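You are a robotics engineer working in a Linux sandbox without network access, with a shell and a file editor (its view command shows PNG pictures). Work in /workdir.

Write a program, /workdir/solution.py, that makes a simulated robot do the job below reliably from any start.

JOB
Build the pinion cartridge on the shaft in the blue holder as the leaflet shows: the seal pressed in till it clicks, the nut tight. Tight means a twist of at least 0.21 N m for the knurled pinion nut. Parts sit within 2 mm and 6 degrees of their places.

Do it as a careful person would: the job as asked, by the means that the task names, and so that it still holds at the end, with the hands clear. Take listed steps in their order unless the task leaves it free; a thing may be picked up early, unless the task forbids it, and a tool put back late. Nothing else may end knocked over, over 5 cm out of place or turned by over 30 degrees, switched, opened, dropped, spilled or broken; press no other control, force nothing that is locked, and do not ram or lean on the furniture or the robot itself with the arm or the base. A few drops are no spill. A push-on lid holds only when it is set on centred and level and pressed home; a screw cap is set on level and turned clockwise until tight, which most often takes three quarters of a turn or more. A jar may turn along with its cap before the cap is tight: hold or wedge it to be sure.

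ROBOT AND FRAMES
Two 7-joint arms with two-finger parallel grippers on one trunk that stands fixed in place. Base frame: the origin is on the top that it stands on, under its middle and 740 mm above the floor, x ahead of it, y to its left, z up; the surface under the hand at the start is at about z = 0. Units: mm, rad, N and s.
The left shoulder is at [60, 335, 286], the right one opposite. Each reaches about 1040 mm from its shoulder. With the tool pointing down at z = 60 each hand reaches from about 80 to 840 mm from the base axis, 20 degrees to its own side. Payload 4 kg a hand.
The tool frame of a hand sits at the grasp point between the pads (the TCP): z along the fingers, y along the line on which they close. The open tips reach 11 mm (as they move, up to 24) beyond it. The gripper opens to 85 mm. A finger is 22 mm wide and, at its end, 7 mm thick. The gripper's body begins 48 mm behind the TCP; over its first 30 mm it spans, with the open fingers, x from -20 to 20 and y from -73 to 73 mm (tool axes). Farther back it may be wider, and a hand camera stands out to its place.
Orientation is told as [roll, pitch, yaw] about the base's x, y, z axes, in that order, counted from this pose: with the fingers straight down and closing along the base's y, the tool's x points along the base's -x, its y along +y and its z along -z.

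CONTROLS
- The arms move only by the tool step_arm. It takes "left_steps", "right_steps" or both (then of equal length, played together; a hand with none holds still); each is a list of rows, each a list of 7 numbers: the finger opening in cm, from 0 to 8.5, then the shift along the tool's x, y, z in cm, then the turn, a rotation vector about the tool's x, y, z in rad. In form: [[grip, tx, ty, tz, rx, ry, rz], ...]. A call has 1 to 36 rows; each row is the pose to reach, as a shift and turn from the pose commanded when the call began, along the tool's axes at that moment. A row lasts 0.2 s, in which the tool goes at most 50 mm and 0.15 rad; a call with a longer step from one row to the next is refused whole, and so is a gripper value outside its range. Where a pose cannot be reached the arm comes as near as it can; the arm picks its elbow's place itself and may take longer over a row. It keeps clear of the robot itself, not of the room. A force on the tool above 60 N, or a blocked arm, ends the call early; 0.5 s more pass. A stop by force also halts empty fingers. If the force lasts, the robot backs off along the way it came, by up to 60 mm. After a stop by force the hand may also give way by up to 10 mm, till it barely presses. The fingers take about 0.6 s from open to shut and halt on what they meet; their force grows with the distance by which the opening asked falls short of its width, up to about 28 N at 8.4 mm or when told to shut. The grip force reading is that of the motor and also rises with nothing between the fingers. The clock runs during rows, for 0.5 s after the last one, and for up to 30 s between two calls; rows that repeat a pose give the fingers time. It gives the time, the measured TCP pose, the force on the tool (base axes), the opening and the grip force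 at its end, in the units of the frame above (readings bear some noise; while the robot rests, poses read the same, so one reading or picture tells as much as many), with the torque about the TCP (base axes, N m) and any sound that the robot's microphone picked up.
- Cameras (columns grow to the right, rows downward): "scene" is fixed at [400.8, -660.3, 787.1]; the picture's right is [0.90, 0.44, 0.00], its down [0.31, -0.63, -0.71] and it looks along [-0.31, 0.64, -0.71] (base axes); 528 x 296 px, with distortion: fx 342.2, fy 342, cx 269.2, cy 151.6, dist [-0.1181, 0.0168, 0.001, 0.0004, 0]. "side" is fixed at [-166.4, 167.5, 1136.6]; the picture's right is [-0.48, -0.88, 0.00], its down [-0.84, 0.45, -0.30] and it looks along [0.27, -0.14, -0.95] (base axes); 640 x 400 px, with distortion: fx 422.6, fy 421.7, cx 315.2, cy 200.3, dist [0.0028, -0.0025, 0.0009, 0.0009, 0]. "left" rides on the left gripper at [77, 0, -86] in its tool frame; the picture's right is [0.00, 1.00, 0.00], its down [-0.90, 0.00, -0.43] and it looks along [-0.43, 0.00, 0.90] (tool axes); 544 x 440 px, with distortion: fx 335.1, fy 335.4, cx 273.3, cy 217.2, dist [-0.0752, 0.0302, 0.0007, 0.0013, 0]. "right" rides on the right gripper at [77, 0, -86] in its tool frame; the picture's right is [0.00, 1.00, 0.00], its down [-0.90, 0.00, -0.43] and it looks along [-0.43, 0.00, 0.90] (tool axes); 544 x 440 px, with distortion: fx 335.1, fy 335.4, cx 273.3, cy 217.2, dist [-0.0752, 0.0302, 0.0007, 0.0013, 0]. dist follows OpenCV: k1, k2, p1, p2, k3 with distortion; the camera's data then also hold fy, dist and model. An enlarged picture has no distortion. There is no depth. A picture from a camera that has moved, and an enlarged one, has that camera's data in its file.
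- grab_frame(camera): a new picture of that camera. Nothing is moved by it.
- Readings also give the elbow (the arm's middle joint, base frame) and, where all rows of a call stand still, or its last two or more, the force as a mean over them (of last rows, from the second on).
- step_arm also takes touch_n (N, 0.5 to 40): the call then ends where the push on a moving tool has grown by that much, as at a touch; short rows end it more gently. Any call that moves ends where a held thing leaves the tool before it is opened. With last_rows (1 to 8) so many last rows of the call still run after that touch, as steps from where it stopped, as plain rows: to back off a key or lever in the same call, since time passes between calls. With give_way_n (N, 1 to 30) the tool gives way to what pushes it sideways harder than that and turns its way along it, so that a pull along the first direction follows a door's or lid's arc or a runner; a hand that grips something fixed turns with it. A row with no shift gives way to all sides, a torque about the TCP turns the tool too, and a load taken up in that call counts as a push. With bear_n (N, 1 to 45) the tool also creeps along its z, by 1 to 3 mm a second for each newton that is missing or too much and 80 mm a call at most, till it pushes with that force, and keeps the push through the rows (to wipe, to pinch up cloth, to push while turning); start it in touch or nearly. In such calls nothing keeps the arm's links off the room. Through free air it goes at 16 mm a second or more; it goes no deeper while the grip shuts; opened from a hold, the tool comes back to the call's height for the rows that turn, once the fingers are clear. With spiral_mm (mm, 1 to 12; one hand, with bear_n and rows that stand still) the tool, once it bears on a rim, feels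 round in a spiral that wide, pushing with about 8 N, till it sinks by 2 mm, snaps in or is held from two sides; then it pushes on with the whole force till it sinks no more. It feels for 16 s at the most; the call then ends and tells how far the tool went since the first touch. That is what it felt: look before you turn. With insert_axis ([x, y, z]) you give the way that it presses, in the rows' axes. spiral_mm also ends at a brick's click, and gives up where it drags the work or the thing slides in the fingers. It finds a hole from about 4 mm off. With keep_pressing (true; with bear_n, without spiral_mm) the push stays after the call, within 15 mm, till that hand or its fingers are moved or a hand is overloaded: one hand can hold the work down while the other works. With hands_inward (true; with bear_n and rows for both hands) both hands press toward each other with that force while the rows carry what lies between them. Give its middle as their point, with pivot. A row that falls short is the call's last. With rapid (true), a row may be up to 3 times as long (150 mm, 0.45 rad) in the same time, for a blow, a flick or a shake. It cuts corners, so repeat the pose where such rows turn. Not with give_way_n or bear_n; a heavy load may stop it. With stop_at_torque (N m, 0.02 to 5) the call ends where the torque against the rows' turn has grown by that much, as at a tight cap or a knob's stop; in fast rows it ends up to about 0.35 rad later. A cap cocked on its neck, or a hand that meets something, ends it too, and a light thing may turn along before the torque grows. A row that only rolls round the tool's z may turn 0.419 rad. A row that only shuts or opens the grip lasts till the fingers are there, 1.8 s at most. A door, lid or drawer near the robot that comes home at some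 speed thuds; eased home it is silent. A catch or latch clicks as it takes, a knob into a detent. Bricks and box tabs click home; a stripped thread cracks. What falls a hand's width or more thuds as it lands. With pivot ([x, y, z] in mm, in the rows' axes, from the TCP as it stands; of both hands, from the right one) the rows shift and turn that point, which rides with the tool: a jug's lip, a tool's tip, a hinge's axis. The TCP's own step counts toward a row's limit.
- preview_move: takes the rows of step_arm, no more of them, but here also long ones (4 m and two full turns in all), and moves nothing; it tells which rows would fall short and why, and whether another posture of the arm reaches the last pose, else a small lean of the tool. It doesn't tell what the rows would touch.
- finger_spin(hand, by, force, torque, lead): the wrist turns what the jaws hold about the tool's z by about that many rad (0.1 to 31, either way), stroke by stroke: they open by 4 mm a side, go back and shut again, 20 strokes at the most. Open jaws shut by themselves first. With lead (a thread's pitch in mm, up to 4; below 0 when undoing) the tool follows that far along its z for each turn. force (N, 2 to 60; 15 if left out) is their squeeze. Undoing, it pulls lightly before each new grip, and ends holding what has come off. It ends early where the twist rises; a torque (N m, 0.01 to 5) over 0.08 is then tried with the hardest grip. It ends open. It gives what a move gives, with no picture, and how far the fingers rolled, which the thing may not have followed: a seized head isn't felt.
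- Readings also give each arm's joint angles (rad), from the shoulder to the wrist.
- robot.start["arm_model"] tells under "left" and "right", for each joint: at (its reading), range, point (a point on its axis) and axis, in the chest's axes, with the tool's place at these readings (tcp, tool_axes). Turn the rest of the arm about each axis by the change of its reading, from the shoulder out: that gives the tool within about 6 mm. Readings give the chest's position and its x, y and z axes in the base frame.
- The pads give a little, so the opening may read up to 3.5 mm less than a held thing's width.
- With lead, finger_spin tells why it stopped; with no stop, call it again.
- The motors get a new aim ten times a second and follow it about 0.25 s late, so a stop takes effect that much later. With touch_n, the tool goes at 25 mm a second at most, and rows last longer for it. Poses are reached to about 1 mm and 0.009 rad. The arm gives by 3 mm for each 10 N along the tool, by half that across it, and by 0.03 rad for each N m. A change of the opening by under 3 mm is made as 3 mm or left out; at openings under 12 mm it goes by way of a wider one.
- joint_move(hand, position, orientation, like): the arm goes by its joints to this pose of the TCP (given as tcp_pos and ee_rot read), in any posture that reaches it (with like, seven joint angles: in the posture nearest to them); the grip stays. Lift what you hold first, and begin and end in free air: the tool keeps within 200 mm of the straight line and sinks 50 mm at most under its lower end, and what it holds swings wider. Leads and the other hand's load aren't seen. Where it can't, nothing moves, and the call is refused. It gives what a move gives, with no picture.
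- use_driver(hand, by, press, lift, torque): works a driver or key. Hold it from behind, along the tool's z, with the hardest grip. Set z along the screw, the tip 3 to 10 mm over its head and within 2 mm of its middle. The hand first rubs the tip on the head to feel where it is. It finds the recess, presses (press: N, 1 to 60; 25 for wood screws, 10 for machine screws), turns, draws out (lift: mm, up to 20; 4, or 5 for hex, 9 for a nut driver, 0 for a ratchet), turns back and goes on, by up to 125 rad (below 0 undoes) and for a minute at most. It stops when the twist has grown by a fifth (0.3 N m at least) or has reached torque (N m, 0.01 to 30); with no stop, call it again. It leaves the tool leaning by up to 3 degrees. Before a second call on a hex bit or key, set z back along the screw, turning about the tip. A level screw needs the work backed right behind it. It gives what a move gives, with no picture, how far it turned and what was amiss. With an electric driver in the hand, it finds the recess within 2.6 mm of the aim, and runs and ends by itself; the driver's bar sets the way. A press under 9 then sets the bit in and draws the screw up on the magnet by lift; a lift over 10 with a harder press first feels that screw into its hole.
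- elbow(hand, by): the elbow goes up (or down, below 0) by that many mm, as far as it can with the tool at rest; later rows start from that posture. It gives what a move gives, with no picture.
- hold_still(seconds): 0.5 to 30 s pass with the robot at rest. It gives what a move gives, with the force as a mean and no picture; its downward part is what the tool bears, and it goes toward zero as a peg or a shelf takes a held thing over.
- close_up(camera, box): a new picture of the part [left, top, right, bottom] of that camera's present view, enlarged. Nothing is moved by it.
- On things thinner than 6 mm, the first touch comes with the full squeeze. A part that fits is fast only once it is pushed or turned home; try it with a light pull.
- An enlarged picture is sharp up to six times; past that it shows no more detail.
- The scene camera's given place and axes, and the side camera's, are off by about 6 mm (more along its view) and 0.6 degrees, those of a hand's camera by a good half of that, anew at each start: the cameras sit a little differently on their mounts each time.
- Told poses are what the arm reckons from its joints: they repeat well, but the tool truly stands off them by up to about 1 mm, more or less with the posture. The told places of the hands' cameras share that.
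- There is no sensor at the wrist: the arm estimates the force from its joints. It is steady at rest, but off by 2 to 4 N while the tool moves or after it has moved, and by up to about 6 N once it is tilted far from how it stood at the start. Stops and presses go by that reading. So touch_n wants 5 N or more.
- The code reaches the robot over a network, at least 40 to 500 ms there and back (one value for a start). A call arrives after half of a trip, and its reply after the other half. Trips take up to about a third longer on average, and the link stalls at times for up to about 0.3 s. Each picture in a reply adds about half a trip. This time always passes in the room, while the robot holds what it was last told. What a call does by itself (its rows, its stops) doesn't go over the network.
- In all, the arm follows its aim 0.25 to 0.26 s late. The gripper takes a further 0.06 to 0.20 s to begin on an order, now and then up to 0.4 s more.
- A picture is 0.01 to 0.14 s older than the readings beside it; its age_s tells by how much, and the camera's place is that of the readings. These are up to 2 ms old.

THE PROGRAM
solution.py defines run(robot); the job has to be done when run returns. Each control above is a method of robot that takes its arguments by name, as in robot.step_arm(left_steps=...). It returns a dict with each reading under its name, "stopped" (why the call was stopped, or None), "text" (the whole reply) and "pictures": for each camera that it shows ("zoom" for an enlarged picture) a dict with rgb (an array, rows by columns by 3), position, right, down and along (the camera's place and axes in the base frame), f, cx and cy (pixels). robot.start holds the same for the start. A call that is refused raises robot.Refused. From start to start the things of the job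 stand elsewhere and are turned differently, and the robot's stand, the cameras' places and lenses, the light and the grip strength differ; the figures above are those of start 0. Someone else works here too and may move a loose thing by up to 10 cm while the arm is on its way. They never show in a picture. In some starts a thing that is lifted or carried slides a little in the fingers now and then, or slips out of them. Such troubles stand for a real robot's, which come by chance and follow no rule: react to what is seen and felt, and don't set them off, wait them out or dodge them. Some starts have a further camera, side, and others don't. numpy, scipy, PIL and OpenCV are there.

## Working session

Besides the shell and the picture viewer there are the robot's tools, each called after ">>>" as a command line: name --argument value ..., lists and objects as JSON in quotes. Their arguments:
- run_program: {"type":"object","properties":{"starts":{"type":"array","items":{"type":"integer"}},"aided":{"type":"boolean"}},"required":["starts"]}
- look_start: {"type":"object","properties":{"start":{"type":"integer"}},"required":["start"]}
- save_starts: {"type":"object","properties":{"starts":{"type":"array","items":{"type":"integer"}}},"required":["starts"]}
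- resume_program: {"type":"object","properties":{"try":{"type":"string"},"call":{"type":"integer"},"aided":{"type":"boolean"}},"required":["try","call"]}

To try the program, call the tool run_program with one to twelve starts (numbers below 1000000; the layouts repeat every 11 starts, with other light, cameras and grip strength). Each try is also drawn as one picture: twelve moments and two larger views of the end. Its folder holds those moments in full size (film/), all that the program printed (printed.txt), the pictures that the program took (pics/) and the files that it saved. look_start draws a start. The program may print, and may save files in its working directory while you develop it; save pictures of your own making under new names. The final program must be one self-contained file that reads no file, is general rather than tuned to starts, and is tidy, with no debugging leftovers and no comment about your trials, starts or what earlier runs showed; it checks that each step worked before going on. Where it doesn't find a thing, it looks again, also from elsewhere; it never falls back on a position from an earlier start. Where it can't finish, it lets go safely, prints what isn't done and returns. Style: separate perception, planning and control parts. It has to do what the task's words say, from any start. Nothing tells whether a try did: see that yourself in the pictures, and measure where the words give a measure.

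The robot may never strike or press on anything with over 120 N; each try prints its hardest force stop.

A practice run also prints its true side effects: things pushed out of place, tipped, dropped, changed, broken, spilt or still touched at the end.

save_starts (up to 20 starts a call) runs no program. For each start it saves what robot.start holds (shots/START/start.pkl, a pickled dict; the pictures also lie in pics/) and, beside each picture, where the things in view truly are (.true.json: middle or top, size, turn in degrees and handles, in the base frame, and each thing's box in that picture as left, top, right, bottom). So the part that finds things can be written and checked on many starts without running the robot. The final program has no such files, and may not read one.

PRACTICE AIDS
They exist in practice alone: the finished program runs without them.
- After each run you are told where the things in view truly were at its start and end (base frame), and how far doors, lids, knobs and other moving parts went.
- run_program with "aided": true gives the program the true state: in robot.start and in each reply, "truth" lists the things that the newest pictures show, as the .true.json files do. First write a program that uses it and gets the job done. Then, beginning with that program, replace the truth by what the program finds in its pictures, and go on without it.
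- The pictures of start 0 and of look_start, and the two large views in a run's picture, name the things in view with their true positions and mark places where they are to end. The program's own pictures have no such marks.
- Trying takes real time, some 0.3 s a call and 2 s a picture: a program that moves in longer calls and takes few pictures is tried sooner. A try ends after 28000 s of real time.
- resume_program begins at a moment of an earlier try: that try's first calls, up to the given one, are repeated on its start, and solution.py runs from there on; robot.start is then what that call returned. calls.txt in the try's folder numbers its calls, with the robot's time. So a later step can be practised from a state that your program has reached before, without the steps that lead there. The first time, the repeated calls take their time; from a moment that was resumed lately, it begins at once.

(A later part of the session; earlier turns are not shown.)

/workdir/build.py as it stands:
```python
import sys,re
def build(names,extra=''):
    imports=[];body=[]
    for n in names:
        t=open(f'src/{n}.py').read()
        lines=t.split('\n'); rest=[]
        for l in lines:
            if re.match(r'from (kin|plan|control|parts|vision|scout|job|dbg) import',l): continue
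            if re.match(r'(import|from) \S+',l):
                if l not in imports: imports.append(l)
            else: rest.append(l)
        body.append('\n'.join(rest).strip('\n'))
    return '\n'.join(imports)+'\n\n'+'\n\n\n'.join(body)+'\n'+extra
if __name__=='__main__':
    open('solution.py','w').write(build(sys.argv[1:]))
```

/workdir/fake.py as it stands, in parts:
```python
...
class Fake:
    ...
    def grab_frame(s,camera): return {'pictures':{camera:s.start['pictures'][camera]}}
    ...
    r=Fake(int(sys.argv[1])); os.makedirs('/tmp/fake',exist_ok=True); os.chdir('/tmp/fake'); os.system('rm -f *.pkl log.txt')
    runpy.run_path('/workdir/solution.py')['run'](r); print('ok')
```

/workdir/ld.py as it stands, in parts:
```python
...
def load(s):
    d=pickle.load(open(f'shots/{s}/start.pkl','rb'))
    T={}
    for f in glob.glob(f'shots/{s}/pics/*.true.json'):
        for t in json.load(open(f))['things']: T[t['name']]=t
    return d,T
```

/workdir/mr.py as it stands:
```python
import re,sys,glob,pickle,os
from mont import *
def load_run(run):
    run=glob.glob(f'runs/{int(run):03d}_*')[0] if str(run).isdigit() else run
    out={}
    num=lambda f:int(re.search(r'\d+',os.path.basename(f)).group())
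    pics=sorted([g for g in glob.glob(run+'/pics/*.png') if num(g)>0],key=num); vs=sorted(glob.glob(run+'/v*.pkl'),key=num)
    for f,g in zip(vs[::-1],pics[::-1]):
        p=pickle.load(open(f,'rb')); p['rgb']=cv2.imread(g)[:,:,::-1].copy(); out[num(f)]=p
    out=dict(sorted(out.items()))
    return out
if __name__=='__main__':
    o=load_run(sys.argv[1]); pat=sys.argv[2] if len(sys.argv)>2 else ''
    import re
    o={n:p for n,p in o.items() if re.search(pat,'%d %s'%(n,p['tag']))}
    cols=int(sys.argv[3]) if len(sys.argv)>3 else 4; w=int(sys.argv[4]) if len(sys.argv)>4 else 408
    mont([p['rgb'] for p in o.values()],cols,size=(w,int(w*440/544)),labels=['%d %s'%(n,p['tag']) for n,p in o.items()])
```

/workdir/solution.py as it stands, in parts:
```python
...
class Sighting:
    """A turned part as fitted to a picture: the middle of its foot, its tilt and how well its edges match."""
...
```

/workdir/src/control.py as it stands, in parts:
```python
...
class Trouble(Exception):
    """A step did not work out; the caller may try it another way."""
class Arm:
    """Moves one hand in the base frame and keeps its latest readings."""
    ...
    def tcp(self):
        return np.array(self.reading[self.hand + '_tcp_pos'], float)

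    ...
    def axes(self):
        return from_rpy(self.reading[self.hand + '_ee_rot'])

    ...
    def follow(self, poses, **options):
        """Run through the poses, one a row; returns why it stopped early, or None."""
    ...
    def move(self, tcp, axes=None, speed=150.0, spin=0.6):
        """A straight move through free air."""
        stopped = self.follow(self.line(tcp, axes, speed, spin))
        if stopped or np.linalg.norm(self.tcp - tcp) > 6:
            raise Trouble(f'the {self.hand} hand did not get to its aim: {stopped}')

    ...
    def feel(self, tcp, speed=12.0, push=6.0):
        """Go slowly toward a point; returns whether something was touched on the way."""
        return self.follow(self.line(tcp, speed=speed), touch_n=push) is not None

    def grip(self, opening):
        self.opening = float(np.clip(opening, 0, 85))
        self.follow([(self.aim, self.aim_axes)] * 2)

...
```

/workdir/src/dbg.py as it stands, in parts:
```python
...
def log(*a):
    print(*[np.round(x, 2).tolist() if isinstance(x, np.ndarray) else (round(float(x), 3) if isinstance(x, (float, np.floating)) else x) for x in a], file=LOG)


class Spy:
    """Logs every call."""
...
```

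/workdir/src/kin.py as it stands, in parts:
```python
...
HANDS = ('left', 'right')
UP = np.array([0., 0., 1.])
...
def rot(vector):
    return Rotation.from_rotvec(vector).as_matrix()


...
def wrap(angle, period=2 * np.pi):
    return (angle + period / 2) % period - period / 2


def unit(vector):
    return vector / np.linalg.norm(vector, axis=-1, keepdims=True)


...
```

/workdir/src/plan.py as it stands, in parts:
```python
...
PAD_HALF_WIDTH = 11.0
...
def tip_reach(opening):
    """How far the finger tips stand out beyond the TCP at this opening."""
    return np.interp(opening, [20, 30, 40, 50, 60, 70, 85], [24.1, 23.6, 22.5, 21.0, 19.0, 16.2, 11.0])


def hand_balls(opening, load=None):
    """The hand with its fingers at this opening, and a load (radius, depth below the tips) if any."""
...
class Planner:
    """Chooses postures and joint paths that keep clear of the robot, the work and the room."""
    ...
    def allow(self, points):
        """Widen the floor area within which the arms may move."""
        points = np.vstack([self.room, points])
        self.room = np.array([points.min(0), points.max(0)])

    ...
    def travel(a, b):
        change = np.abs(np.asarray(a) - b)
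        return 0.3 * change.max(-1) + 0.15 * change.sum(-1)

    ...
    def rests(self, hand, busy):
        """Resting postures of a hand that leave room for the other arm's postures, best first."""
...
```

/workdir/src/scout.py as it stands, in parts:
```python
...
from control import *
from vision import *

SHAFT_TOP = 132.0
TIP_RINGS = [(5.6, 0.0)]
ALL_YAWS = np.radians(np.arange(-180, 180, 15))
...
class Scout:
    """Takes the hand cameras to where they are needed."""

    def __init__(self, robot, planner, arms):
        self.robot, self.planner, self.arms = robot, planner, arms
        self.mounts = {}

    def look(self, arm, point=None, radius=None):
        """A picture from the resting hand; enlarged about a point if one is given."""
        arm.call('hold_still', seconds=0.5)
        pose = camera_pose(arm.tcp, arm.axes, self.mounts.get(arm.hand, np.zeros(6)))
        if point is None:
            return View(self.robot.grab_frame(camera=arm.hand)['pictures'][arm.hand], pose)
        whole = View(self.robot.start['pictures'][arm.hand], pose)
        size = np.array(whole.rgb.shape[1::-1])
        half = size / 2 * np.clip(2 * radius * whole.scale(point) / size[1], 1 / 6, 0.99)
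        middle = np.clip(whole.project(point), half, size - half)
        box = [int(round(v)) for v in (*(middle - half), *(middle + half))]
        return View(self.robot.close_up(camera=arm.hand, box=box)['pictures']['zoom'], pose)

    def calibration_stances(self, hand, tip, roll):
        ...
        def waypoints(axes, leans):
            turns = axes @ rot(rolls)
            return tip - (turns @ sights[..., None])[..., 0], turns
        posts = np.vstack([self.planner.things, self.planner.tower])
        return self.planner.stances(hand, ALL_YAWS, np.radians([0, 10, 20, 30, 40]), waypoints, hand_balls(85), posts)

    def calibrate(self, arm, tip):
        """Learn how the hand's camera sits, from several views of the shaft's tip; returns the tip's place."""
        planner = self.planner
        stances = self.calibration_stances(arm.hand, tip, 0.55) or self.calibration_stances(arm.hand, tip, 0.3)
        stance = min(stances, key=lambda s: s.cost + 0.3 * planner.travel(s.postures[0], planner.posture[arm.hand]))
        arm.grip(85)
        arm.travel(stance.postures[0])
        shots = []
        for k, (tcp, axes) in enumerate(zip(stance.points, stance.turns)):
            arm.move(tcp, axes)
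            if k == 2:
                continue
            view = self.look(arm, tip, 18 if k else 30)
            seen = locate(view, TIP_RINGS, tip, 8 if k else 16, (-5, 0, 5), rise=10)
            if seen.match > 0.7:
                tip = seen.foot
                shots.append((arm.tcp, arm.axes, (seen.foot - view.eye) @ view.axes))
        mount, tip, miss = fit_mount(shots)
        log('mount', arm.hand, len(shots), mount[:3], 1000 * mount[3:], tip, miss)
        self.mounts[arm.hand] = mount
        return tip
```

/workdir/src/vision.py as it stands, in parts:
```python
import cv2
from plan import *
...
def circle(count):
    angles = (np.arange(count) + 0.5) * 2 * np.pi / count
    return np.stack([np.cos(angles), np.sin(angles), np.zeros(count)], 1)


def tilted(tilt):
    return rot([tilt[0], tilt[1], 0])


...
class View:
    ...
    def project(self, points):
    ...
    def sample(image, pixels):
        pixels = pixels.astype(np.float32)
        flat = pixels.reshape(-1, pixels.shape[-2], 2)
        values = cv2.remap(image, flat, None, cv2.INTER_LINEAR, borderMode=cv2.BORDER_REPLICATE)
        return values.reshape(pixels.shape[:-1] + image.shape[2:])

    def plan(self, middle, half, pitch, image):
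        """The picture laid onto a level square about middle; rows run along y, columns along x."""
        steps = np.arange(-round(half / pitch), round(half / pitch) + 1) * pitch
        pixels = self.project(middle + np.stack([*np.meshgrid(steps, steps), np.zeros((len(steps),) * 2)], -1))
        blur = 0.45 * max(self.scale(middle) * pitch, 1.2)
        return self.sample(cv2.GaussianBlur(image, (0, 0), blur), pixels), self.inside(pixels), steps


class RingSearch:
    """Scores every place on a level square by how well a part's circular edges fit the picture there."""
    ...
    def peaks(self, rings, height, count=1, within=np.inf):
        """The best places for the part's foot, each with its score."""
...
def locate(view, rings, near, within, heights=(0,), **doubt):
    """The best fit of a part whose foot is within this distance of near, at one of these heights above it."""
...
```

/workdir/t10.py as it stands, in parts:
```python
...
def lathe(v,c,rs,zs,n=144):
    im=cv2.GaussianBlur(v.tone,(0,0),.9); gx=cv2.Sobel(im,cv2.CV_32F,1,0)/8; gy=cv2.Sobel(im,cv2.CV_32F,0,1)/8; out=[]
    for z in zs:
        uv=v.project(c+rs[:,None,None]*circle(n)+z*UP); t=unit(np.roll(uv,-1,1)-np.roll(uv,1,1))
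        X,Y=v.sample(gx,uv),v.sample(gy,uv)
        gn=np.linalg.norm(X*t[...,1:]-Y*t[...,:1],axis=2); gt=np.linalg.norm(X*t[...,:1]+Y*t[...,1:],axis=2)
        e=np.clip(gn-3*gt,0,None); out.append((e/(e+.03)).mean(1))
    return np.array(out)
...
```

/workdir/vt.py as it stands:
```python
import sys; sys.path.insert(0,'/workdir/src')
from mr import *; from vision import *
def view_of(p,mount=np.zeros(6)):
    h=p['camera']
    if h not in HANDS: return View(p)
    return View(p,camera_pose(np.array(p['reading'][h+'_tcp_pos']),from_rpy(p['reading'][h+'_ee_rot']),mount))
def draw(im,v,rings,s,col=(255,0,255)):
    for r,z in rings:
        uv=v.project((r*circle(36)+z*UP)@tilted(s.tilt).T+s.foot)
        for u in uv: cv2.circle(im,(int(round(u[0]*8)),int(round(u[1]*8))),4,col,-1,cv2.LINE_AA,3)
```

View /workdir/m.png

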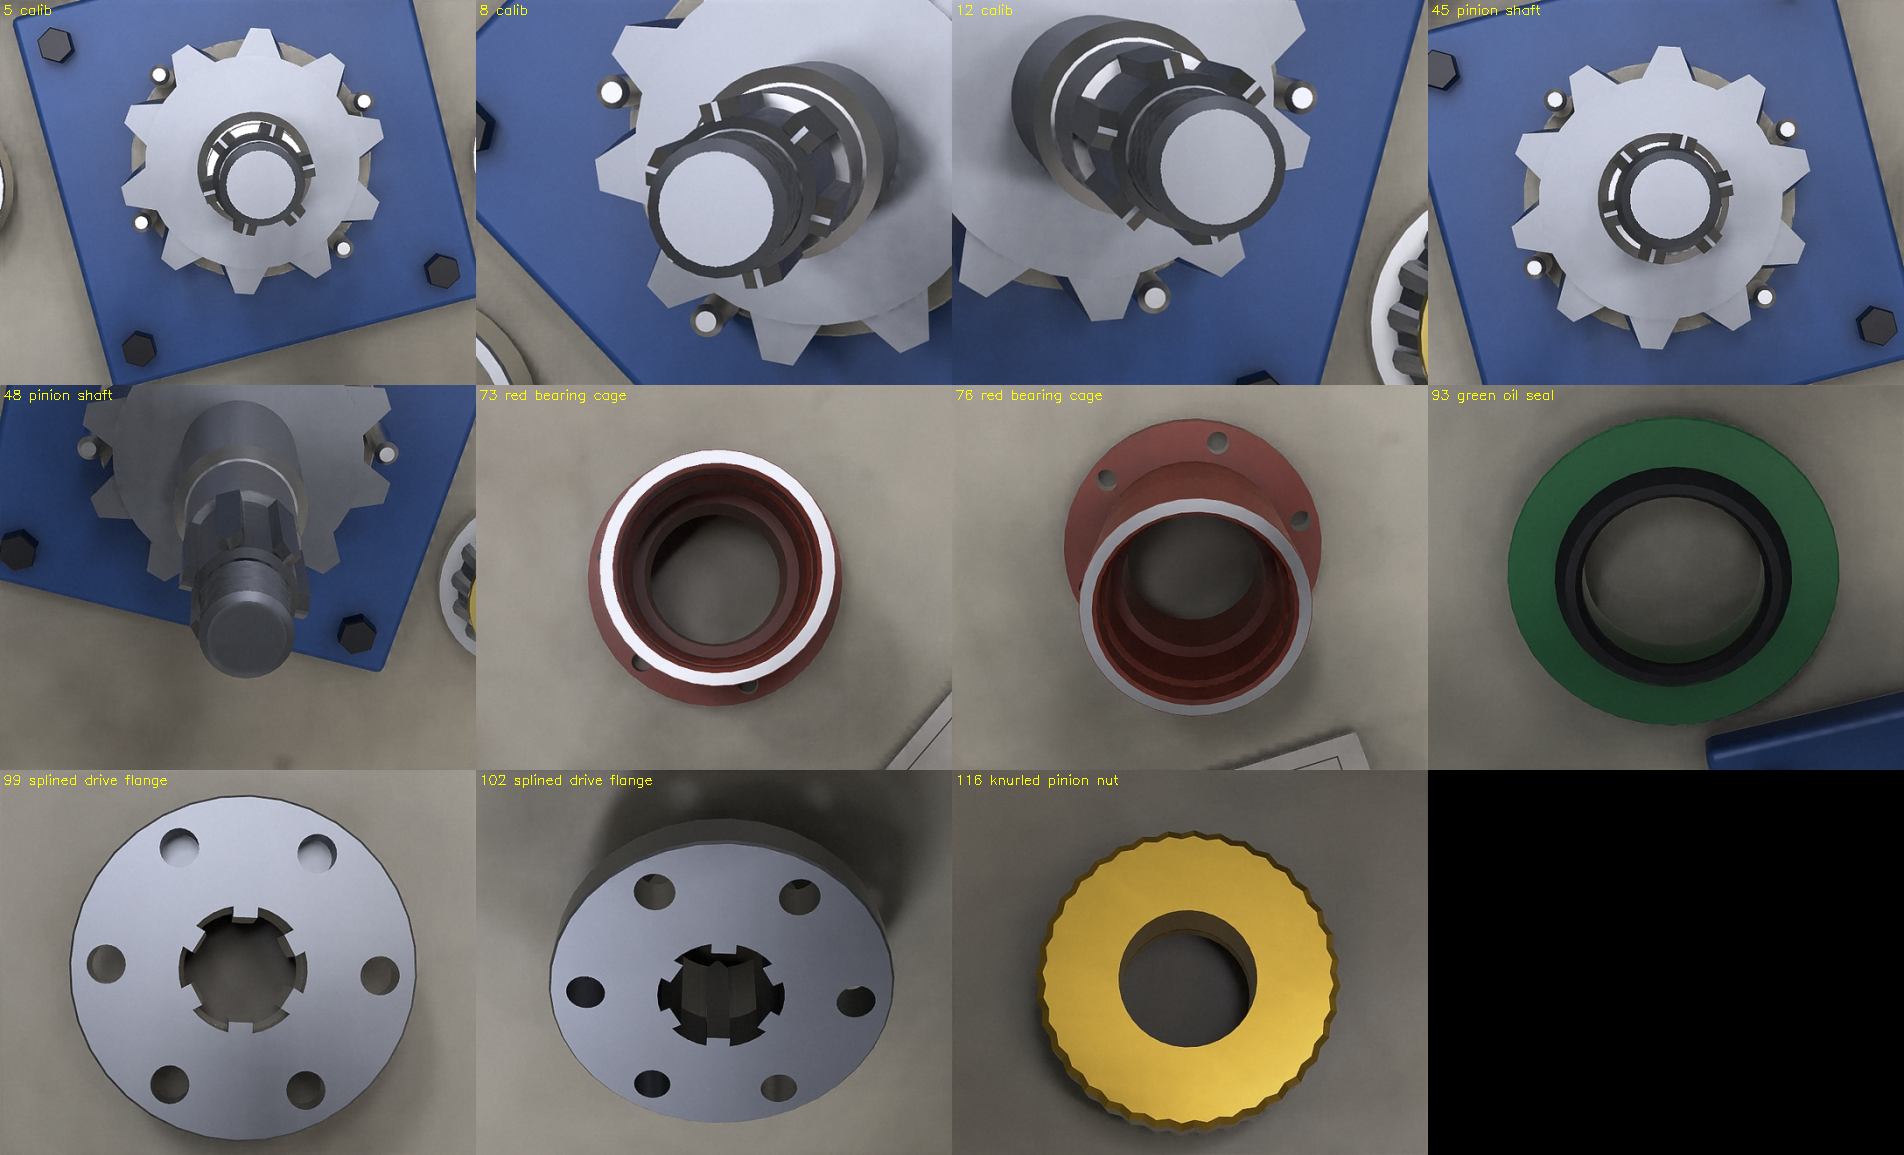

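```bash
cd /workdir && cat > t13.py <<'E'
from vt import *
from scipy.signal import find_peaks
def radial(v,c,rm,tag):
    rs=np.arange(3,rm,.02); im=cv2.GaussianBlur(v.tone,(0,0),.8)
    P=v.sample(im,v.project(c+rs[:,None,None]*circle(180))); d=(P[6:]-P[:-6])/.12
    g,sg=np.median(np.linalg.norm(d,axis=2),1),np.median(d.sum(2),1)
    pk=find_peaks(g,prominence=.06)[0]
    print(tag,'H %.0f'%(v.eye[2]-c[2]),' '.join('%.2f%s%.1f'%(rs[i+3],'+' if sg[i]>0 else '-',g[i]) for i in pk))
if __name__=='__main__':
  M=pickle.load(open('runs/017_start0/mounts.pk','rb'))['right']
  o=load_run(16)
  for n,z0,near in ((101,0,(164,-121)),(116,78,(180,-30))):
    v=view_of(o[n],M); print(o[n]['camera'],o[n]['tag'])
    rings=[(20.2,12),(22.5,12)]
    s=locate(v,rings,np.array([*near,z0],float),5,(0,),rise=.2); print(s)
    radial(v,s.foot+12*UP,30,'small cup')
  o=load_run(17)
  for n,p in o.items():
    if p['tag']=='small bearing cup':
      v=view_of(p,M); s=locate(v,rings,np.array([164,-121,0],float),5,(0,),rise=.2); print(n,s); radial(v,s.foot+12*UP,30,'small cup')
  # holes
  for n,c,z in ((76,(319,92),8),(99,(255,-227),25)):
    v=view_of(o[n],M); s=locate(v,[(26.2,59),(29.4,59),(41,8)] if z==8 else [(27.8,25)],np.array([*c,0.]),4,(0,),rise=.3)
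    im,_,st=v.plan(s.foot+z*UP,45,.1,v.rgb); cv2.imwrite('/tmp/h%d.png'%n,im[:,:,::-1])
    rs=RingSearch(v,s.foot+z*UP,45,.15)
    for r in (2.8,3,3.1,3.2,3.3,3.4,3.6):
        pk=rs.peaks([(r,0)],z,3); print(r,[(round(float(a),2),round(np.hypot(*(b-s.foot)[:2]),2),round(np.degrees(np.arctan2(*(b-s.foot)[1::-1]))%60,1)) for a,b in pk])
E
python3 t13.py
```

```text
left hover small bearing cup
Sighting(foot=array([ 1.63953539e+02, -1.26373110e+02,  5.27808677e-03]), tilt=array([ 1.40537998e-06, -4.63644349e-08]), match=np.float32(0.5657128), ring_match=array([0.5262801 , 0.60514545], dtype=float32))
small cup H 204 20.44+0.2 22.78-0.3 24.84-0.1
left after small bearing cup
Sighting(foot=array([182.80821243, -32.72223452,  77.99648428]), tilt=array([2.61557794e-06, 5.39622095e-07]), match=np.float32(0.42192698), ring_match=array([0.46962398, 0.37422997], dtype=float32))
small cup H 216 8.82-0.2 11.26-0.2 12.40-0.2 16.28+0.3 18.24-0.2 19.10-0.1 20.18+0.2 22.38+0.2 26.12+0.3
2.8 [(0.53, np.float64(36.56), np.float64(33.4)), (0.37, np.float64(35.99), np.float64(30.8)), (0.34, np.float64(35.42), np.float64(32.8))]
3 [(0.46, np.float64(36.36), np.float64(33.5)), (0.36, np.float64(36.0), np.float64(32.2)), (0.33, np.float64(35.79), np.float64(34.1))]
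3.1 [(0.59, np.float64(35.96), np.float64(33.2)), (0.46, np.float64(35.66), np.float64(32.3)), (0.41, np.float64(35.63), np.float64(33.9))]
3.2 [(0.68, np.float64(35.96), np.float64(33.2)), (0.54, np.float64(35.74), np.float64(32.5)), (0.46, np.float64(35.77), np.float64(33.6))]
3.3 [(0.68, np.float64(35.96), np.float64(33.2)), (0.54, np.float64(35.74), np.float64(32.5)), (0.46, np.float64(35.77), np.float64(33.6))]
3.4 [(0.57, np.float64(35.96), np.float64(33.2)), (0.45, np.float64(35.74), np.float64(32.5)), (0.39, np.float64(35.77), np.float64(33.6))]
3.6 [(0.32, np.float64(35.56), np.float64(32.9)), (0.25, np.float64(36.05), np.float64(31.9)), (0.25, np.float64(35.57), np.float64(33.0))]
2.8 [(0.62, np.float64(21.64), np.float64(57.7)), (0.52, np.float64(21.67), np.float64(57.6)), (0.46, np.float64(21.62), np.float64(57.6))]
3 [(0.78, np.float64(22.1), np.float64(58.0)), (0.75, np.float64(22.21), np.float64(57.8)), (0.71, np.float64(22.18), np.float64(57.7))]
3.1 [(0.95, np.float64(22.1), np.float64(58.0)), (0.93, np.float64(22.08), np.float64(58.0)), (0.91, np.float64(22.1), np.float64(58.0))]
3.2 [(0.95, np.float64(22.1), np.float64(58.0)), (0.94, np.float64(22.1), np.float64(58.0)), (0.94, np.float64(22.21), np.float64(57.8))]
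3.3 [(0.84, np.float64(22.1), np.float64(58.0)), (0.83, np.float64(22.21), np.float64(57.8)), (0.82, np.float64(22.1), np.float64(58.0))]
3.4 [(0.49, np.float64(22.15), np.float64(58.3)), (0.49, np.float64(22.18), np.float64(57.7)), (0.49, np.float64(22.31), np.float64(57.9))]
3.6 [(0.35, np.float64(21.61), np.float64(58.4)), (0.34, np.float64(21.74), np.float64(57.1)), (0.34, np.float64(21.75), np.float64(58.9))][ WARN:0@2.077] global loadsave.cpp:1063 imwrite_ Unsupported depth image for selected encoder is fallbacked to CV_8U.
```

```bash
cd /workdir && cat > src/parts.py <<'E'
from dataclasses import dataclass


@dataclass(frozen=True, eq=False)
class Part:
    """A turned part, in mm. Rings, tints and holes are placed by their radius and their height above its foot."""
    name: str
    radius: float
    height: float
    width: float        # across the place where it is gripped
    hold: float         # height from which the pads touch it
    seat: float         # height of its foot above the bench once it is in place
    ledge: float        # height of what lies under the finger tips on the way there
    rings: tuple        # circular edges that show from above
    tints: tuple        # colours that show from above
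    holes: tuple = ()   # circle of six bolt holes, and the radius of each
    shelf: float = 0.0  # height of the rib on which it is laid out
    squeeze: float = 18.0


SHIM = Part('brass shim', 19, 1, 38, -2, 38, 38, ((12.9, 1), (18.9, 1)), ((16, 1, 'brass'),), shelf=15)
LARGE_CONE = Part('large bearing cone', 25, 16, 43, 8, 39, 38, ((13.54, 16), (16.58, 16), (19.4, 14)),
                  ((15, 16, 'steel'), (18.4, 14, 'brass')))
LARGE_CUP = Part('large bearing cup', 26, 13, 52, 6, 42, 38, ((19.97, 13), (25.03, 13)), ((22.5, 13, 'steel'),))
SLEEVE = Part('spacer sleeve', 16.5, 22, 33, 10, 55, 55, ((13.68, 22), (16.2, 22)), ((14.8, 22, 'black'),))
CAGE = Part('bearing cage', 41, 59, 59, 42, 44, 52, ((26.2, 59), (29.4, 59)), ((27.8, 59, 'steel'), (25, 56, 'red')),
            holes=(36, 8, 3.25))
SMALL_CUP = Part('small bearing cup', 23.5, 12, 47, 7.5, 78, 103, ((20.2, 12), (22.4, 12)), ((21.3, 12, 'steel'),))
SMALL_CONE = Part('small bearing cone', 22.6, 15, 45, 10.5, 77, 103, ((11, 15), (22.6, 15)), ((14, 15, 'steel'),))
SLINGER = Part('oil slinger', 21, 2, 42, -1.5, 92, 103, ((10.38, 2), (20.85, 2)), ((15.5, 2, 'black'),), shelf=15)
SEAL = Part('oil seal', 28, 13, 56, 8, 95, 103, ((20, 10), (28, 10)), ((24, 10, 'green'), (17, 13, 'black')), squeeze=5)
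FLANGE = Part('drive flange', 28, 25, 56, 17, 94, 105, ((27.85, 25),), ((15, 25, 'steel'),), holes=(22.1, 25, 3.15))
WASHER = Part('washer', 15, 3, 30, -1, 119, 119, ((7.8, 3), (14.7, 3)), ((11, 3, 'steel'),), shelf=15)
NUT = Part('nut', 16, 16, 32, 7, 122, 122, ((7.26, 16), (15.1, 16)), ((11, 16, 'brass'),))
LEAFLET_ORDER = (SHIM, LARGE_CONE, LARGE_CUP, SLEEVE, CAGE, SMALL_CUP, SMALL_CONE, SLINGER, SEAL, FLANGE, WASHER, NUT)
SHAFT_TOP = 132.0
TIP_RINGS = ((5.6, 0.0),)
SPLINE_RIDGE = (9.2, 116.0)
E
cat >> src/vision.py <<'E'


def sixfold_peak(score, seen):
    """The angle, within a sixth of a turn, at which a score taken round a circle peaks, and its mean there."""
    folded = (score * seen).reshape(6, -1).sum(0) / np.maximum(seen.reshape(6, -1).sum(0), 2)
    return (folded.argmax() + 0.5) * 2 * np.pi / len(score), folded.max()


def spline_phase(view, tip):
    """Where the shaft's splines point, from the bright ridges of their lead-ins."""
    radius, height = SPLINE_RIDGE
    points = np.append(tip[:2], height) + (radius + np.array([-0.5, 0, 0.5]))[:, None, None] * circle(720)
    tone = gaussian_filter1d(view.sample(view.tone, view.project(points)).mean((0, 2)), 2, mode='wrap')
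    ridge = tone - np.maximum(np.roll(tone, 11), np.roll(tone, -11))
    return sixfold_peak(np.clip(ridge, 0, 0.15) / 0.15, np.ones(720))


def hole_phase(view, part, sighting):
    """Where a part's bolt holes lie, from their outlines."""
    radius, height, size = part.holes
    turn, image = tilted(sighting.tilt), cv2.GaussianBlur(view.tone, (0, 0), 1.0)
    middles = radius * circle(720)[:, None] + height * UP
    inner, outer = (view.sample(image, view.project((middles + r * circle(24)) @ turn.T + sighting.foot))
                    for r in (size - 0.35, size + 0.35))
    step = ((outer - inner) ** 2).mean(-1)
    return sixfold_peak((step / (step + 0.05 ** 2)).mean(1), np.ones(720))
E
sed -i 's/^import cv2$/import cv2\nfrom scipy.ndimage import gaussian_filter1d\nfrom parts import */' src/vision.py
sed -i '/^SHAFT_TOP = /d;/^TIP_RINGS = /d' src/scout.py
cat > t14.py <<'E'
from vt import *
M=pickle.load(open('runs/017_start0/mounts.pk','rb'))['right']
for run in (17,16):
  o=load_run(run)
  for n,p in o.items():
    if p['camera']!='right': continue
    v=view_of(p,M)
    if p['tag'] in('calib','pinion shaft') or p['tag'].startswith('after'):
        s=locate(v,TIP_RINGS,np.array([180,-30,132.]),5); a,m=spline_phase(v,s.foot); print(run,n,p['tag'],s.foot.round(1),'%.2f'%s.match,'spline %.1f %.2f'%(np.degrees(a),m), 'oblique %.0f'%np.degrees(np.arccos(unit(v.eye-s.foot)[2])))
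    for part,tag,c in ((CAGE,'red bearing cage',(319,92,0.)),(FLANGE,'splined drive flange',(255,-227,0.))):
        if p['tag'] in (tag,'hover '+tag):
            s=locate(v,part.rings,np.array(c),5); a,m=hole_phase(v,part,s); print(run,n,p['tag'],s.foot.round(1),'%.2f'%s.match,'holes %.1f %.2f'%(np.degrees(a),m))
E
python3 t14.py
```

```text
17 5 calib [180.8 -29.8 132.1] 0.99 spline 28.8 1.00 oblique 4
17 8 calib [180.8 -30.  131.8] 0.99 spline 30.8 0.83 oblique 11
17 12 calib [180.7 -29.5 132.2] 0.99 spline 29.8 0.56 oblique 13
17 15 calib [180.7 -29.7 132.1] 0.99 spline 29.2 0.48 oblique 14
17 18 calib [180.7 -29.8 131.7] 0.99 spline 30.2 0.88 oblique 11
17 21 calib [180.9 -29.8 131.9] 0.99 spline 28.8 1.00 oblique 2
17 26 calib [180.7 -30.  132. ] 0.99 spline 28.8 1.00 oblique 4
17 29 calib [180.8 -29.8 131.9] 0.99 spline 29.2 0.83 oblique 11
17 33 calib [180.7 -29.8 132. ] 0.99 spline 30.2 0.71 oblique 13
17 36 calib [180.8 -30.  131.9] 0.99 spline 29.8 0.53 oblique 13
17 39 calib [180.7 -30.  131.8] 0.99 spline 30.8 0.86 oblique 11
17 42 calib [180.9 -30.  132. ] 0.99 spline 28.8 1.00 oblique 2
17 45 pinion shaft [180.7 -29.9 132.1] 1.00 spline 28.8 1.00 oblique 1
17 48 pinion shaft [180.3 -28.4 134.3] 0.54 spline 40.2 0.12 oblique 25
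17 73 red bearing cage [3.186e+02 9.280e+01 1.000e-01] 1.00 holes 33.2 0.34
17 76 red bearing cage [3.19e+02 9.31e+01 1.00e-01] 0.98 holes 33.2 0.36
17 99 splined drive flange [ 256.3 -226.9   -0.8] 0.99 holes 57.8 0.90
17 102 splined drive flange [ 2.567e+02 -2.273e+02 -2.000e-01] 0.94 holes 57.8 0.97
16 18 after brass depth shim [180.4 -30.4 131.9] 0.99 spline 28.2 1.00 oblique 4
16 38 after large bearing cone [180.1 -28.6 132.1] 0.99 spline 28.8 1.00 oblique 4
16 56 after large bearing cup [179.8 -28.3 132.3] 0.99 spline 28.8 1.00 oblique 4
16 75 after black spacer sleeve [179.9 -28.2 132.3] 0.99 spline 28.8 1.00 oblique 4
16 79 hover red bearing cage [3.194e+02 9.410e+01 1.000e-01] 0.99 holes 33.2 0.34
16 94 after red bearing cage [180.5 -28.7 132. ] 0.99 spline 28.2 1.00 oblique 4
16 156 after black oil slinger [180.5 -29.9 131.8] 0.99 spline 28.2 0.67 oblique 4
```

```bash
cd /workdir && python3 - <<'E'
t=open('src/vision.py').read()
t=t.replace("""    ridge = tone - np.maximum(np.roll(tone, 11), np.roll(tone, -11))
    return sixfold_peak(np.clip(ridge, 0, 0.15) / 0.15, np.ones(720))""","""    ridge = np.maximum(tone - np.maximum(np.roll(tone, 11), np.roll(tone, -11)), 0)
    return sixfold_peak(gaussian_filter1d(ridge / (ridge + 0.15), 3, mode='wrap'))""")
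t=t.replace("""def sixfold_peak(score, seen):""","def sixfold_peak(score):").replace("(score * seen).reshape(6, -1).sum(0) / np.maximum(seen.reshape(6, -1).sum(0), 2)","score.reshape(6, -1).mean(0)").replace(".mean(1), np.ones(720))",".mean(1))")
open('src/vision.py','w').write(t)
E
python3 t14.py | cut -c1-100 | sed -n '1,6p;14,30p'
cat > src/job.py <<'E'
from scout import *

CARRY_LEANS = np.radians([26, 30, 34, 38])
BEST_LEAN = np.radians(30)
SIXTH = np.pi / 3


def hold_offset(axes, leans, part):
    """From the part's foot to the TCP, so that the lower corners of the pads grip it a little past its middle."""
    slope = np.maximum(np.abs(np.tan(leans)), 1e-6)
    past = np.clip(4 / slope, 5, PAD_HALF_WIDTH * np.cos(leans))
    side = np.where(leans >= 0, 1., -1.)[..., None]
    corner = (part.hold - past * slope)[..., None] * UP - side * past[..., None] * unit(axes[..., 0] * [1, 1, 0])
    return corner + side * PAD_HALF_WIDTH * axes[..., 0] - tip_reach(part.width) * axes[..., 2]


class Job:
    def __init__(self, robot):
        self.planner = Planner(robot.start)
        self.arms = {hand: Arm(robot, self.planner, hand) for hand in HANDS}
        self.bench = Bench(self.planner)
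        self.scout = Scout(robot, self.planner, self.arms, self.bench)

    def upright_stances(self, hand, part, foot, rises, yaws, leans, posts):
        def waypoints(axes, leans):
            return foot + hold_offset(axes, leans, part) + np.array(rises)[:, None] * UP, axes
        return self.planner.stances(hand, yaws, leans, waypoints, hand_balls(part.width + 14), posts,
                                    lambda points, turns, yaws, leans: 6 * np.abs(leans - BEST_LEAN))

    def pick_stances(self, hand, part, leans):
        foot = self.bench.places[part]
        yaws = self.bench.board_yaws() if foot[2] > 8 else FINE_YAWS
        posts = np.vstack([self.bench.posts(without=part), self.planner.tower])
        return self.upright_stances(hand, part, foot, (part.height - part.hold + 45, 15, 0), yaws, leans, posts)

    def place_stances(self, hand, part, yaws, leans):
        lowest = max(part.seat, part.ledge + 4 - part.hold)
        posts = np.vstack([self.bench.posts(without=part), self.bench.shaft_posts()])
        return self.upright_stances(hand, part, self.bench.axis, (165, 130, lowest), yaws, leans, posts)

    def choose(self, part):
        planner, options = self.planner, []
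        for hand in HANDS:
            picks, places = self.pick_stances(hand, part, CARRY_LEANS), self.place_stances(hand, part, ALL_YAWS, CARRY_LEANS)
            for pick in picks[:150]:
                matching = [place for place in places if place.lean == pick.lean][:30]
                if matching:
                    costs = [p.cost + 0.4 * planner.travel(pick.postures[0], p.postures[0]) for p in matching]
                    cost = (pick.cost + min(costs) + 0.3 * planner.travel(pick.postures[0], planner.posture[hand])
                            + (hand not in self.scout.mounts))
                    options.append((cost, pick, matching[np.argmin(costs)]))
        if not options:
            raise Trouble(f'no way to take the {part.name}')
        return min(options, key=lambda option: option[0])[1:]

    def pick(self, part, stance):
        arm, bench = self.arms[stance.hand], self.bench
        arm.grip(part.width + 14)
        self.scout.go(arm, stance)
        offset = stance.points[-1] - bench.places[part]
        view = self.scout.look(arm, bench.places[part] + part.height * UP, part.radius + 15, 'hover ' + part.name)
        seen = locate(view, part.rings, bench.places[part], 12)
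        log('hover', seen.foot, seen.match, seen.ring_match)
        if seen.match < 0.6:
            raise Moved(part)
        foot = bench.places[part] = np.append(seen.foot[:2], bench.places[part][2])
        phase = hole_phase(view, part, seen)[0] if part.holes else 0.0
        arm.move(foot + offset + (part.height - part.hold + 12) * UP)
        touched = arm.feel(foot + offset, speed=22)
        view = self.scout.look(arm, foot + part.height * UP, part.radius + 8, 'around ' + part.name)
        seen = locate(view, part.rings, foot, 6)
        log('around', seen.foot, seen.match, touched)
        if seen.match < 0.5:
            arm.move(stance.points[0])
            raise Moved(part)
        arm.grip(part.width - part.squeeze)
        arm.move(foot + offset + 15 * UP, speed=60)
        arm.move(stance.points[0])
        arm.load = (part.radius, max(part.hold, 0))
        del bench.places[part]
        bench.update()
        return phase

    def sight(self, arm, part, lean, tag):
        """The held part and the shaft's tip, seen through its bore."""
        foot = arm.tcp - hold_offset(arm.axes, np.array(lean), part)
        view = self.scout.look(arm, foot + part.height * UP, min(part.radius, 30) + 5, tag)
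        held = locate(view, part.rings, foot, 5, rise=1.5, sway=0.02)
        tip = locate(view, TIP_RINGS, self.bench.tip, 3, rise=0.3)
        log('sight', 'held', held.foot - foot, np.degrees(held.tilt), held.match, 'tip', tip.foot, tip.match)
        return view, held, tip

    def place(self, part, picked, phase):
        arm, bench, planner = self.arms[picked.hand], self.bench, self.planner
        yaws = picked.yaw + bench.phase - phase + SIXTH * np.arange(6) if part.holes else ALL_YAWS
        stances = self.place_stances(arm.hand, part, yaws, [picked.lean])
        stance = min(stances, key=lambda s: s.cost + 0.4 * planner.travel(s.postures[0], planner.posture[arm.hand]))
        self.scout.go(arm, stance)
        arm.move(stance.points[0] - 24 * UP)
        for _ in range(4):
            view, held, tip = self.sight(arm, part, stance.lean, 'align ' + part.name)
            if tip.match > 0.5:
                bench.tip = np.append(tip.foot[:2], SHAFT_TOP)
            miss = (bench.tip - held.foot) * [1, 1, 0]
            turn = wrap(bench.phase - hole_phase(view, part, held)[0], SIXTH) if part is FLANGE else 0.0
            log('miss', miss, np.degrees(turn))
            if np.linalg.norm(miss) < 0.4 and abs(turn) < 0.03:
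                break
            spin = rot(turn * UP)
            aim = held.foot + miss + spin @ (arm.aim - held.foot)
            aim[2] += 138 - held.foot[2]
            arm.follow([(aim + 6 * UP, spin @ arm.aim_axes)] * 2 + [(aim + 3 * UP, spin @ arm.aim_axes), (aim, spin @ arm.aim_axes)])
        above = arm.tcp[2] - held.foot[2]
        lowest = max(part.seat - 2, part.ledge + 5.5 - part.hold)
        touched = arm.feel(np.append(arm.aim[:2], lowest + above), speed=12)
        log('down', arm.tcp[2] - above, 'wanted', lowest, touched)
        self.sight(arm, part, stance.lean, 'down ' + part.name)
        arm.grip(part.width + 14)
        arm.load = None
        arm.move(np.append(arm.aim[:2], max(arm.aim[2] + 20, 150)))
        self.inspect(arm, part)
        arm.move(stance.points[0])

    def inspect(self, arm, part):
        bench = self.bench
        view = self.scout.look(arm, bench.axis + (part.seat + part.height) * UP, min(part.radius, 30) + 10, 'after ' + part.name)
        tip = locate(view, TIP_RINGS, bench.tip, 4, rise=0.3)
        if tip.match > 0.7:
            bench.tip = np.append(tip.foot[:2], SHAFT_TOP)
        phase, clear = spline_phase(view, bench.tip)
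        if clear > 0.3 and part not in (FLANGE, WASHER, NUT):
            bench.phase = phase
        seen = locate(view, part.rings, bench.axis + part.seat * UP, 3, (0, 5, 10, 20), rise=10, sway=0.02)
        log('inspect', part.name, seen.foot - bench.axis - part.seat * UP, np.degrees(seen.tilt), seen.match, 'tip', tip.foot, tip.match, np.degrees(phase), clear)
        return seen

    def fit(self, part):
        while True:
            pick, place = self.choose(part)
            if pick.hand not in self.scout.mounts:
                self.scout.calibrate(self.arms[pick.hand])
            try:
                phase = self.pick(part, pick)
                break
            except Moved:
                log('MOVED')
                self.scout.find(part, self.arms[pick.hand])
        self.place(part, pick, phase)
        self.bench.fitted.append(part)
        self.bench.update()


class Moved(Trouble):
    pass
E
cat > src/bench.py <<'E'
from plan import *
from parts import *

ALL_YAWS = np.radians(np.arange(-180, 180, 15))
FINE_YAWS = np.radians(np.arange(-180, 180, 10))


class Bench:
    """What is known of the work: where the shaft stands, what is on it, and where the loose parts lie."""

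    def __init__(self, planner):
        self.planner = planner
        self.tip = None
        self.phase = 0.0
        self.holder_yaw = 0.0
        self.board_yaw = 0.0
        self.places = {}
        self.fitted = []

    @property
    def axis(self):
        return self.tip * [1, 1, 0]

    def board_yaws(self):
        return self.board_yaw + np.radians([90 + side + turn for side in (0, 180) for turn in (-20, -10, 0, 10, 20)])

    def posts(self, without=None):
        return np.array([(*foot[:2], part.radius, 0, foot[2] + part.height)
                         for part, foot in self.places.items() if part is not without]).reshape(-1, 5)

    def shaft_posts(self):
        return np.array([(*self.tip[:2], radius, 0, top) for radius, top in ((7, 132), (10, 116), (12.5, 90))])

    def update(self):
        """Tell the planner what stands on the bench."""
        holder = np.array([(0, 0, 50, 0, 9), (0, 0, 38, 0, 42)] + [
            (sx * x, sy * y, r, 0, 14) for sx in (-1, 1) for sy in (-1, 1)
            for x, y, r in ((41, 41, 11), (36, 22, 15), (22, 36, 15))], float)
        holder[:, :2] = holder[:, :2] @ rot(self.holder_yaw * UP)[:2, :2].T + self.tip[:2]
        stack = [(*self.tip[:2], part.width / 2, 0, part.seat + part.height) for part in self.fitted]
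        stack += [(*self.tip[:2], CAGE.radius, 0, 53)] * (CAGE in self.fitted)
        self.planner.tower = np.vstack([holder, self.shaft_posts()] + stack)
        self.planner.things = self.posts()
E
python3 - <<'E'
import re
t=open('/workdir/src/scout.py').read()
t=t.replace("from vision import *\n\nALL_YAWS = np.radians(np.arange(-180, 180, 15))\n","from vision import *\nfrom bench import *\n")
t=t.replace("""planner, arms):
        self.robot, self.planner, self.arms = robot, planner, arms""","""planner, arms, bench):
        self.robot, self.planner, self.arms, self.bench = robot, planner, arms, bench""")
t=t.replace("""    def look(self, arm, point=None, radius=None):
        \"\"\"A picture from the resting hand; enlarged about a point if one is given.\"\"\"
""","""    def go(self, arm, stance):
        \"\"\"Take the arm to the start of a stance, after moving the other one out of the way.\"\"\"
        idle = self.arms[HANDS[arm.hand == 'left']]
        way = np.linspace(self.planner.posture[arm.hand], stance.postures[0], 5)
        for rest in self.planner.rests(idle.hand, np.vstack([way[1:], stance.postures]))[:4]:
            try:
                idle.travel(rest)
                break
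            except Trouble as e:
                log('rest', e)
        arm.travel(stance.postures[0])

    def look(self, arm, point=None, radius=None, tag=''):
        \"\"\"A picture from the resting hand; enlarged about a point if one is given.\"\"\"
        self.robot.tag = tag
""")
t=t.replace("def calibrate(self, arm, tip):","def calibrate(self, arm):").replace("        planner = self.planner\n        stances","        planner, tip = self.planner, self.bench.tip\n        stances").replace("arm.travel(stance.postures[0])\n        shots","self.go(arm, stance)\n        shots")
t=t.replace("self.look(arm, tip, 18 if k else 30)","self.look(arm, tip, 18 if k else 30, 'calib')")
t=t.replace("        return tip\n","        self.bench.tip = np.append(tip[:2], SHAFT_TOP)\n        self.bench.phase = spline_phase(view, tip)[0]\n")
t=t.replace("shots.append((arm.tcp, arm.axes, (seen.foot - view.eye) @ view.axes))\n","shots.append((arm.tcp, arm.axes, (seen.foot - view.eye) @ view.axes))\n")
t=t.replace("spline_phase(view, tip)[0]","spline_phase(view, seen.foot)[0]")
open('/workdir/src/scout.py','w').write(t)
t=open('/workdir/build.py').read().replace("job|dbg","job|dbg|bench"); open('/workdir/build.py','w').write(t)
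E
cat > src/exp4.py <<'E'
from dbg import *
from job import *
NAMES = dict(zip(LEAFLET_ORDER, ['brass depth shim', 'large bearing cone', 'large bearing cup', 'black spacer sleeve', 'red bearing cage', 'small bearing cup', 'small bearing cone', 'black oil slinger', 'green oil seal', 'splined drive flange', 'pinion washer', 'knurled pinion nut']))


def save(job, robot, name):
    b = job.bench
    pickle.dump(dict(n=robot.n, start=robot.start, tip=b.tip, phase=b.phase, hy=b.holder_yaw, by=b.board_yaw, places={p.name: f for p, f in b.places.items()}, fitted=[p.name for p in b.fitted], mounts=job.scout.mounts, room=job.planner.room, strip=job.planner.strip), open(f'ck_{name}.pk', 'wb'))
    log('CHECKPOINT', name, robot.n)


def begin(robot, resume=None):
    if resume:
        ck = pickle.load(open(resume, 'rb'))
        robot.start = {**ck['start'], **{k: v for k, v in robot.start.items() if k != 'pictures'}}
    robot = Spy(robot)
    job = Job(robot)
    b, T, pl = job.bench, robot.truth, job.planner
    if resume:
        robot.n = ck['n']
        by = {p.name: p for p in LEAFLET_ORDER}
        b.tip, b.phase, b.holder_yaw, b.board_yaw = ck['tip'], ck['phase'], ck['hy'], ck['by']
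        b.places = {by[n]: f for n, f in ck['places'].items()}
        b.fitted = [by[n] for n in ck['fitted']]
        job.scout.mounts, pl.room, pl.strip = ck['mounts'], ck['room'], ck['strip']
    else:
        b.tip = np.array(T['pinion shaft']['centre'][:2] + [132.])
        b.places = {p: np.array(T[n]['centre'][:2] + [p.shelf], float) for p, n in NAMES.items()}
        b.board_yaw = np.radians(T[NAMES[SHIM]]['yaw'])
        xs = [w[0] for w in b.places.values()]
        pl.strip = np.array([min(xs) - 70, max(xs) + 70])
        pl.allow(b.tip[:2] + [[-330, -420], [330, 420]])
    b.update()

    def find(part, arm):
        robot.grab_frame(camera=arm.hand)
        robot.grab_frame(camera='scene')
        b.places[part] = np.array(T[NAMES[part]]['centre'][:2] + [T[NAMES[part]]['foot_top_z'][0]], float)
        b.update()
    job.scout.find = find
    return robot, job


def truth(robot, part):
    t = robot.truth.get(NAMES[part])
    log('TRUTH', t and [t[k] for k in ('centre', 'yaw', 'tilt', 'foot_top_z')])
E
cat > src/exp5.py <<'E'
def run(robot):
    robot, job = begin(robot)
    for i, part in enumerate(LEAFLET_ORDER[:9]):
        log('=====', part.name)
        save(job, robot, i)
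        job.fit(part)
        truth(robot, part)
    save(job, robot, 9)
E
python3 build.py kin parts plan bench control vision dbg scout job exp4 exp5 && timeout 100 python3 fake.py 0 2>&1 | tail -5
```

```text
17 5 calib [180.8 -29.8 132.1] 0.99 spline 30.2 0.58 oblique 4
17 8 calib [180.8 -30.  131.8] 0.99 spline 29.8 0.45 oblique 11
17 12 calib [180.7 -29.5 132.2] 0.99 spline 29.8 0.30 oblique 13
17 15 calib [180.7 -29.7 132.1] 0.99 spline 29.2 0.23 oblique 14
17 18 calib [180.7 -29.8 131.7] 0.99 spline 30.2 0.48 oblique 11
17 21 calib [180.9 -29.8 131.9] 0.99 spline 29.8 0.58 oblique 2
17 48 pinion shaft [180.3 -28.4 134.3] 0.54 spline 40.8 0.06 oblique 25
17 73 red bearing cage [3.186e+02 9.280e+01 1.000e-01] 1.00 holes 33.2 0.34
17 76 red bearing cage [3.19e+02 9.31e+01 1.00e-01] 0.98 holes 33.2 0.36
17 99 splined drive flange [ 256.3 -226.9   -0.8] 0.99 holes 57.8 0.90
17 102 splined drive flange [ 2.567e+02 -2.273e+02 -2.000e-01] 0.94 holes 57.8 0.97
16 18 after brass depth shim [180.4 -30.4 131.9] 0.99 spline 29.8 0.60 oblique 4
16 38 after large bearing cone [180.1 -28.6 132.1] 0.99 spline 30.2 0.56 oblique 4
16 56 after large bearing cup [179.8 -28.3 132.3] 0.99 spline 30.2 0.56 oblique 4
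16 75 after black spacer sleeve [179.9 -28.2 132.3] 0.99 spline 29.8 0.57 oblique 4
16 79 hover red bearing cage [3.194e+02 9.410e+01 1.000e-01] 0.99 holes 33.2 0.34
16 94 after red bearing cage [180.5 -28.7 132. ] 0.99 spline 30.2 0.62 oblique 4
16 156 after black oil slinger [180.5 -29.9 131.8] 0.99 spline 30.2 0.45 oblique 4
                       ~~~~~~~~~^^^^^^^
  File "/workdir/solution.py", line 770, in fit_mount
    eye, camera = camera_pose(*shots[0][:2], np.zeros(6))
                               ~~~~~^^^
IndexError: list index out of range
```

```bash
cd /workdir && python3 - <<'E'
t=open('fake.py').read()
t=t.replace("    runpy.run_path('/workdir/solution.py')['run'](r); print('ok')","""    import types; m=types.ModuleType('solution'); sys.modules['solution']=m; exec(compile(open('/workdir/solution.py').read(),'solution.py','exec'),m.__dict__)
    m.locate=lambda view,rings,near,*a,**k: m.Sighting(np.array(near,float),np.zeros(2),1.0,np.ones(len(rings)))
    m.run(r); print('ok')""")
open('fake.py','w').write(t)
E
time timeout 300 python3 fake.py 0 2>&1 | tail -5; grep -v '^  ' /tmp/fake/log.txt | head -30
```

```text
ok
===== brass shim
CHECKPOINT 0 0
mount right 6 [0.0, 0.0, 0.0] [0.0, 0.0, 0.0] [180.0, -30.0, 132.0] 0.0
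hover [57.0, 237.0, 15.0] 1.0 [1.0, 1.0]
around [57.0, 237.0, 15.0] 1.0 False
sight held [0.0, 0.0, 0.0] [0.0, 0.0] 1.0 tip [180.0, -30.0, 132.0] 1.0
miss [-0.03, 0.03, -0.0] 0.0
down 45.525 wanted 45.5 False
sight held [0.0, 0.0, 0.0] [0.0, 0.0] 1.0 tip [180.0, -30.0, 132.0] 1.0
inspect brass shim [0.0, 0.0, 0.0] [0.0, 0.0] 1.0 tip [180.0, -30.0, 132.0] 1.0 40.75 0.072
TRUTH [[57.0, 237.0, 16.0], -101.0, 0, [15.0, 16.0]]
===== large bearing cone
CHECKPOINT 1 45
hover [201.0, 56.0, 0.0] 1.0 [1.0, 1.0, 1.0]
around [201.0, 56.0, 0.0] 1.0 False
sight held [0.0, 0.0, 0.0] [0.0, 0.0] 1.0 tip [180.0, -30.0, 132.0] 1.0
miss [-0.02, 0.01, -0.0] 0.0
down 37.005 wanted 37 False
sight held [0.0, 0.0, 0.0] [0.0, 0.0] 1.0 tip [180.0, -30.0, 132.0] 1.0
inspect large bearing cone [0.0, 0.0, 0.0] [0.0, 0.0] 1.0 tip [180.0, -30.0, 132.0] 1.0 53.25 0.072
TRUTH [[201.0, 56.0, 8.0], -56.0, 0, [0.0, 16.0]]
===== large bearing cup
CHECKPOINT 2 70
hover [142.0, 145.0, 0.0] 1.0 [1.0, 1.0]
around [142.0, 145.0, 0.0] 1.0 False
sight held [0.0, 0.0, 0.0] [0.0, 0.0] 1.0 tip [180.0, -30.0, 132.0] 1.0
miss [0.02, -0.04, -0.0] 0.0
down 39.96 wanted 40 False
sight held [0.0, 0.0, 0.0] [0.0, 0.0] 1.0 tip [180.0, -30.0, 132.0] 1.0
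inspect large bearing cup [0.0, 0.0, 0.0] [0.0, 0.0] 1.0 tip [180.0, -30.0, 132.0] 1.0 19.25 0.073
real	0m21.261s
user	0m20.021s
sys	0m1.419s
```

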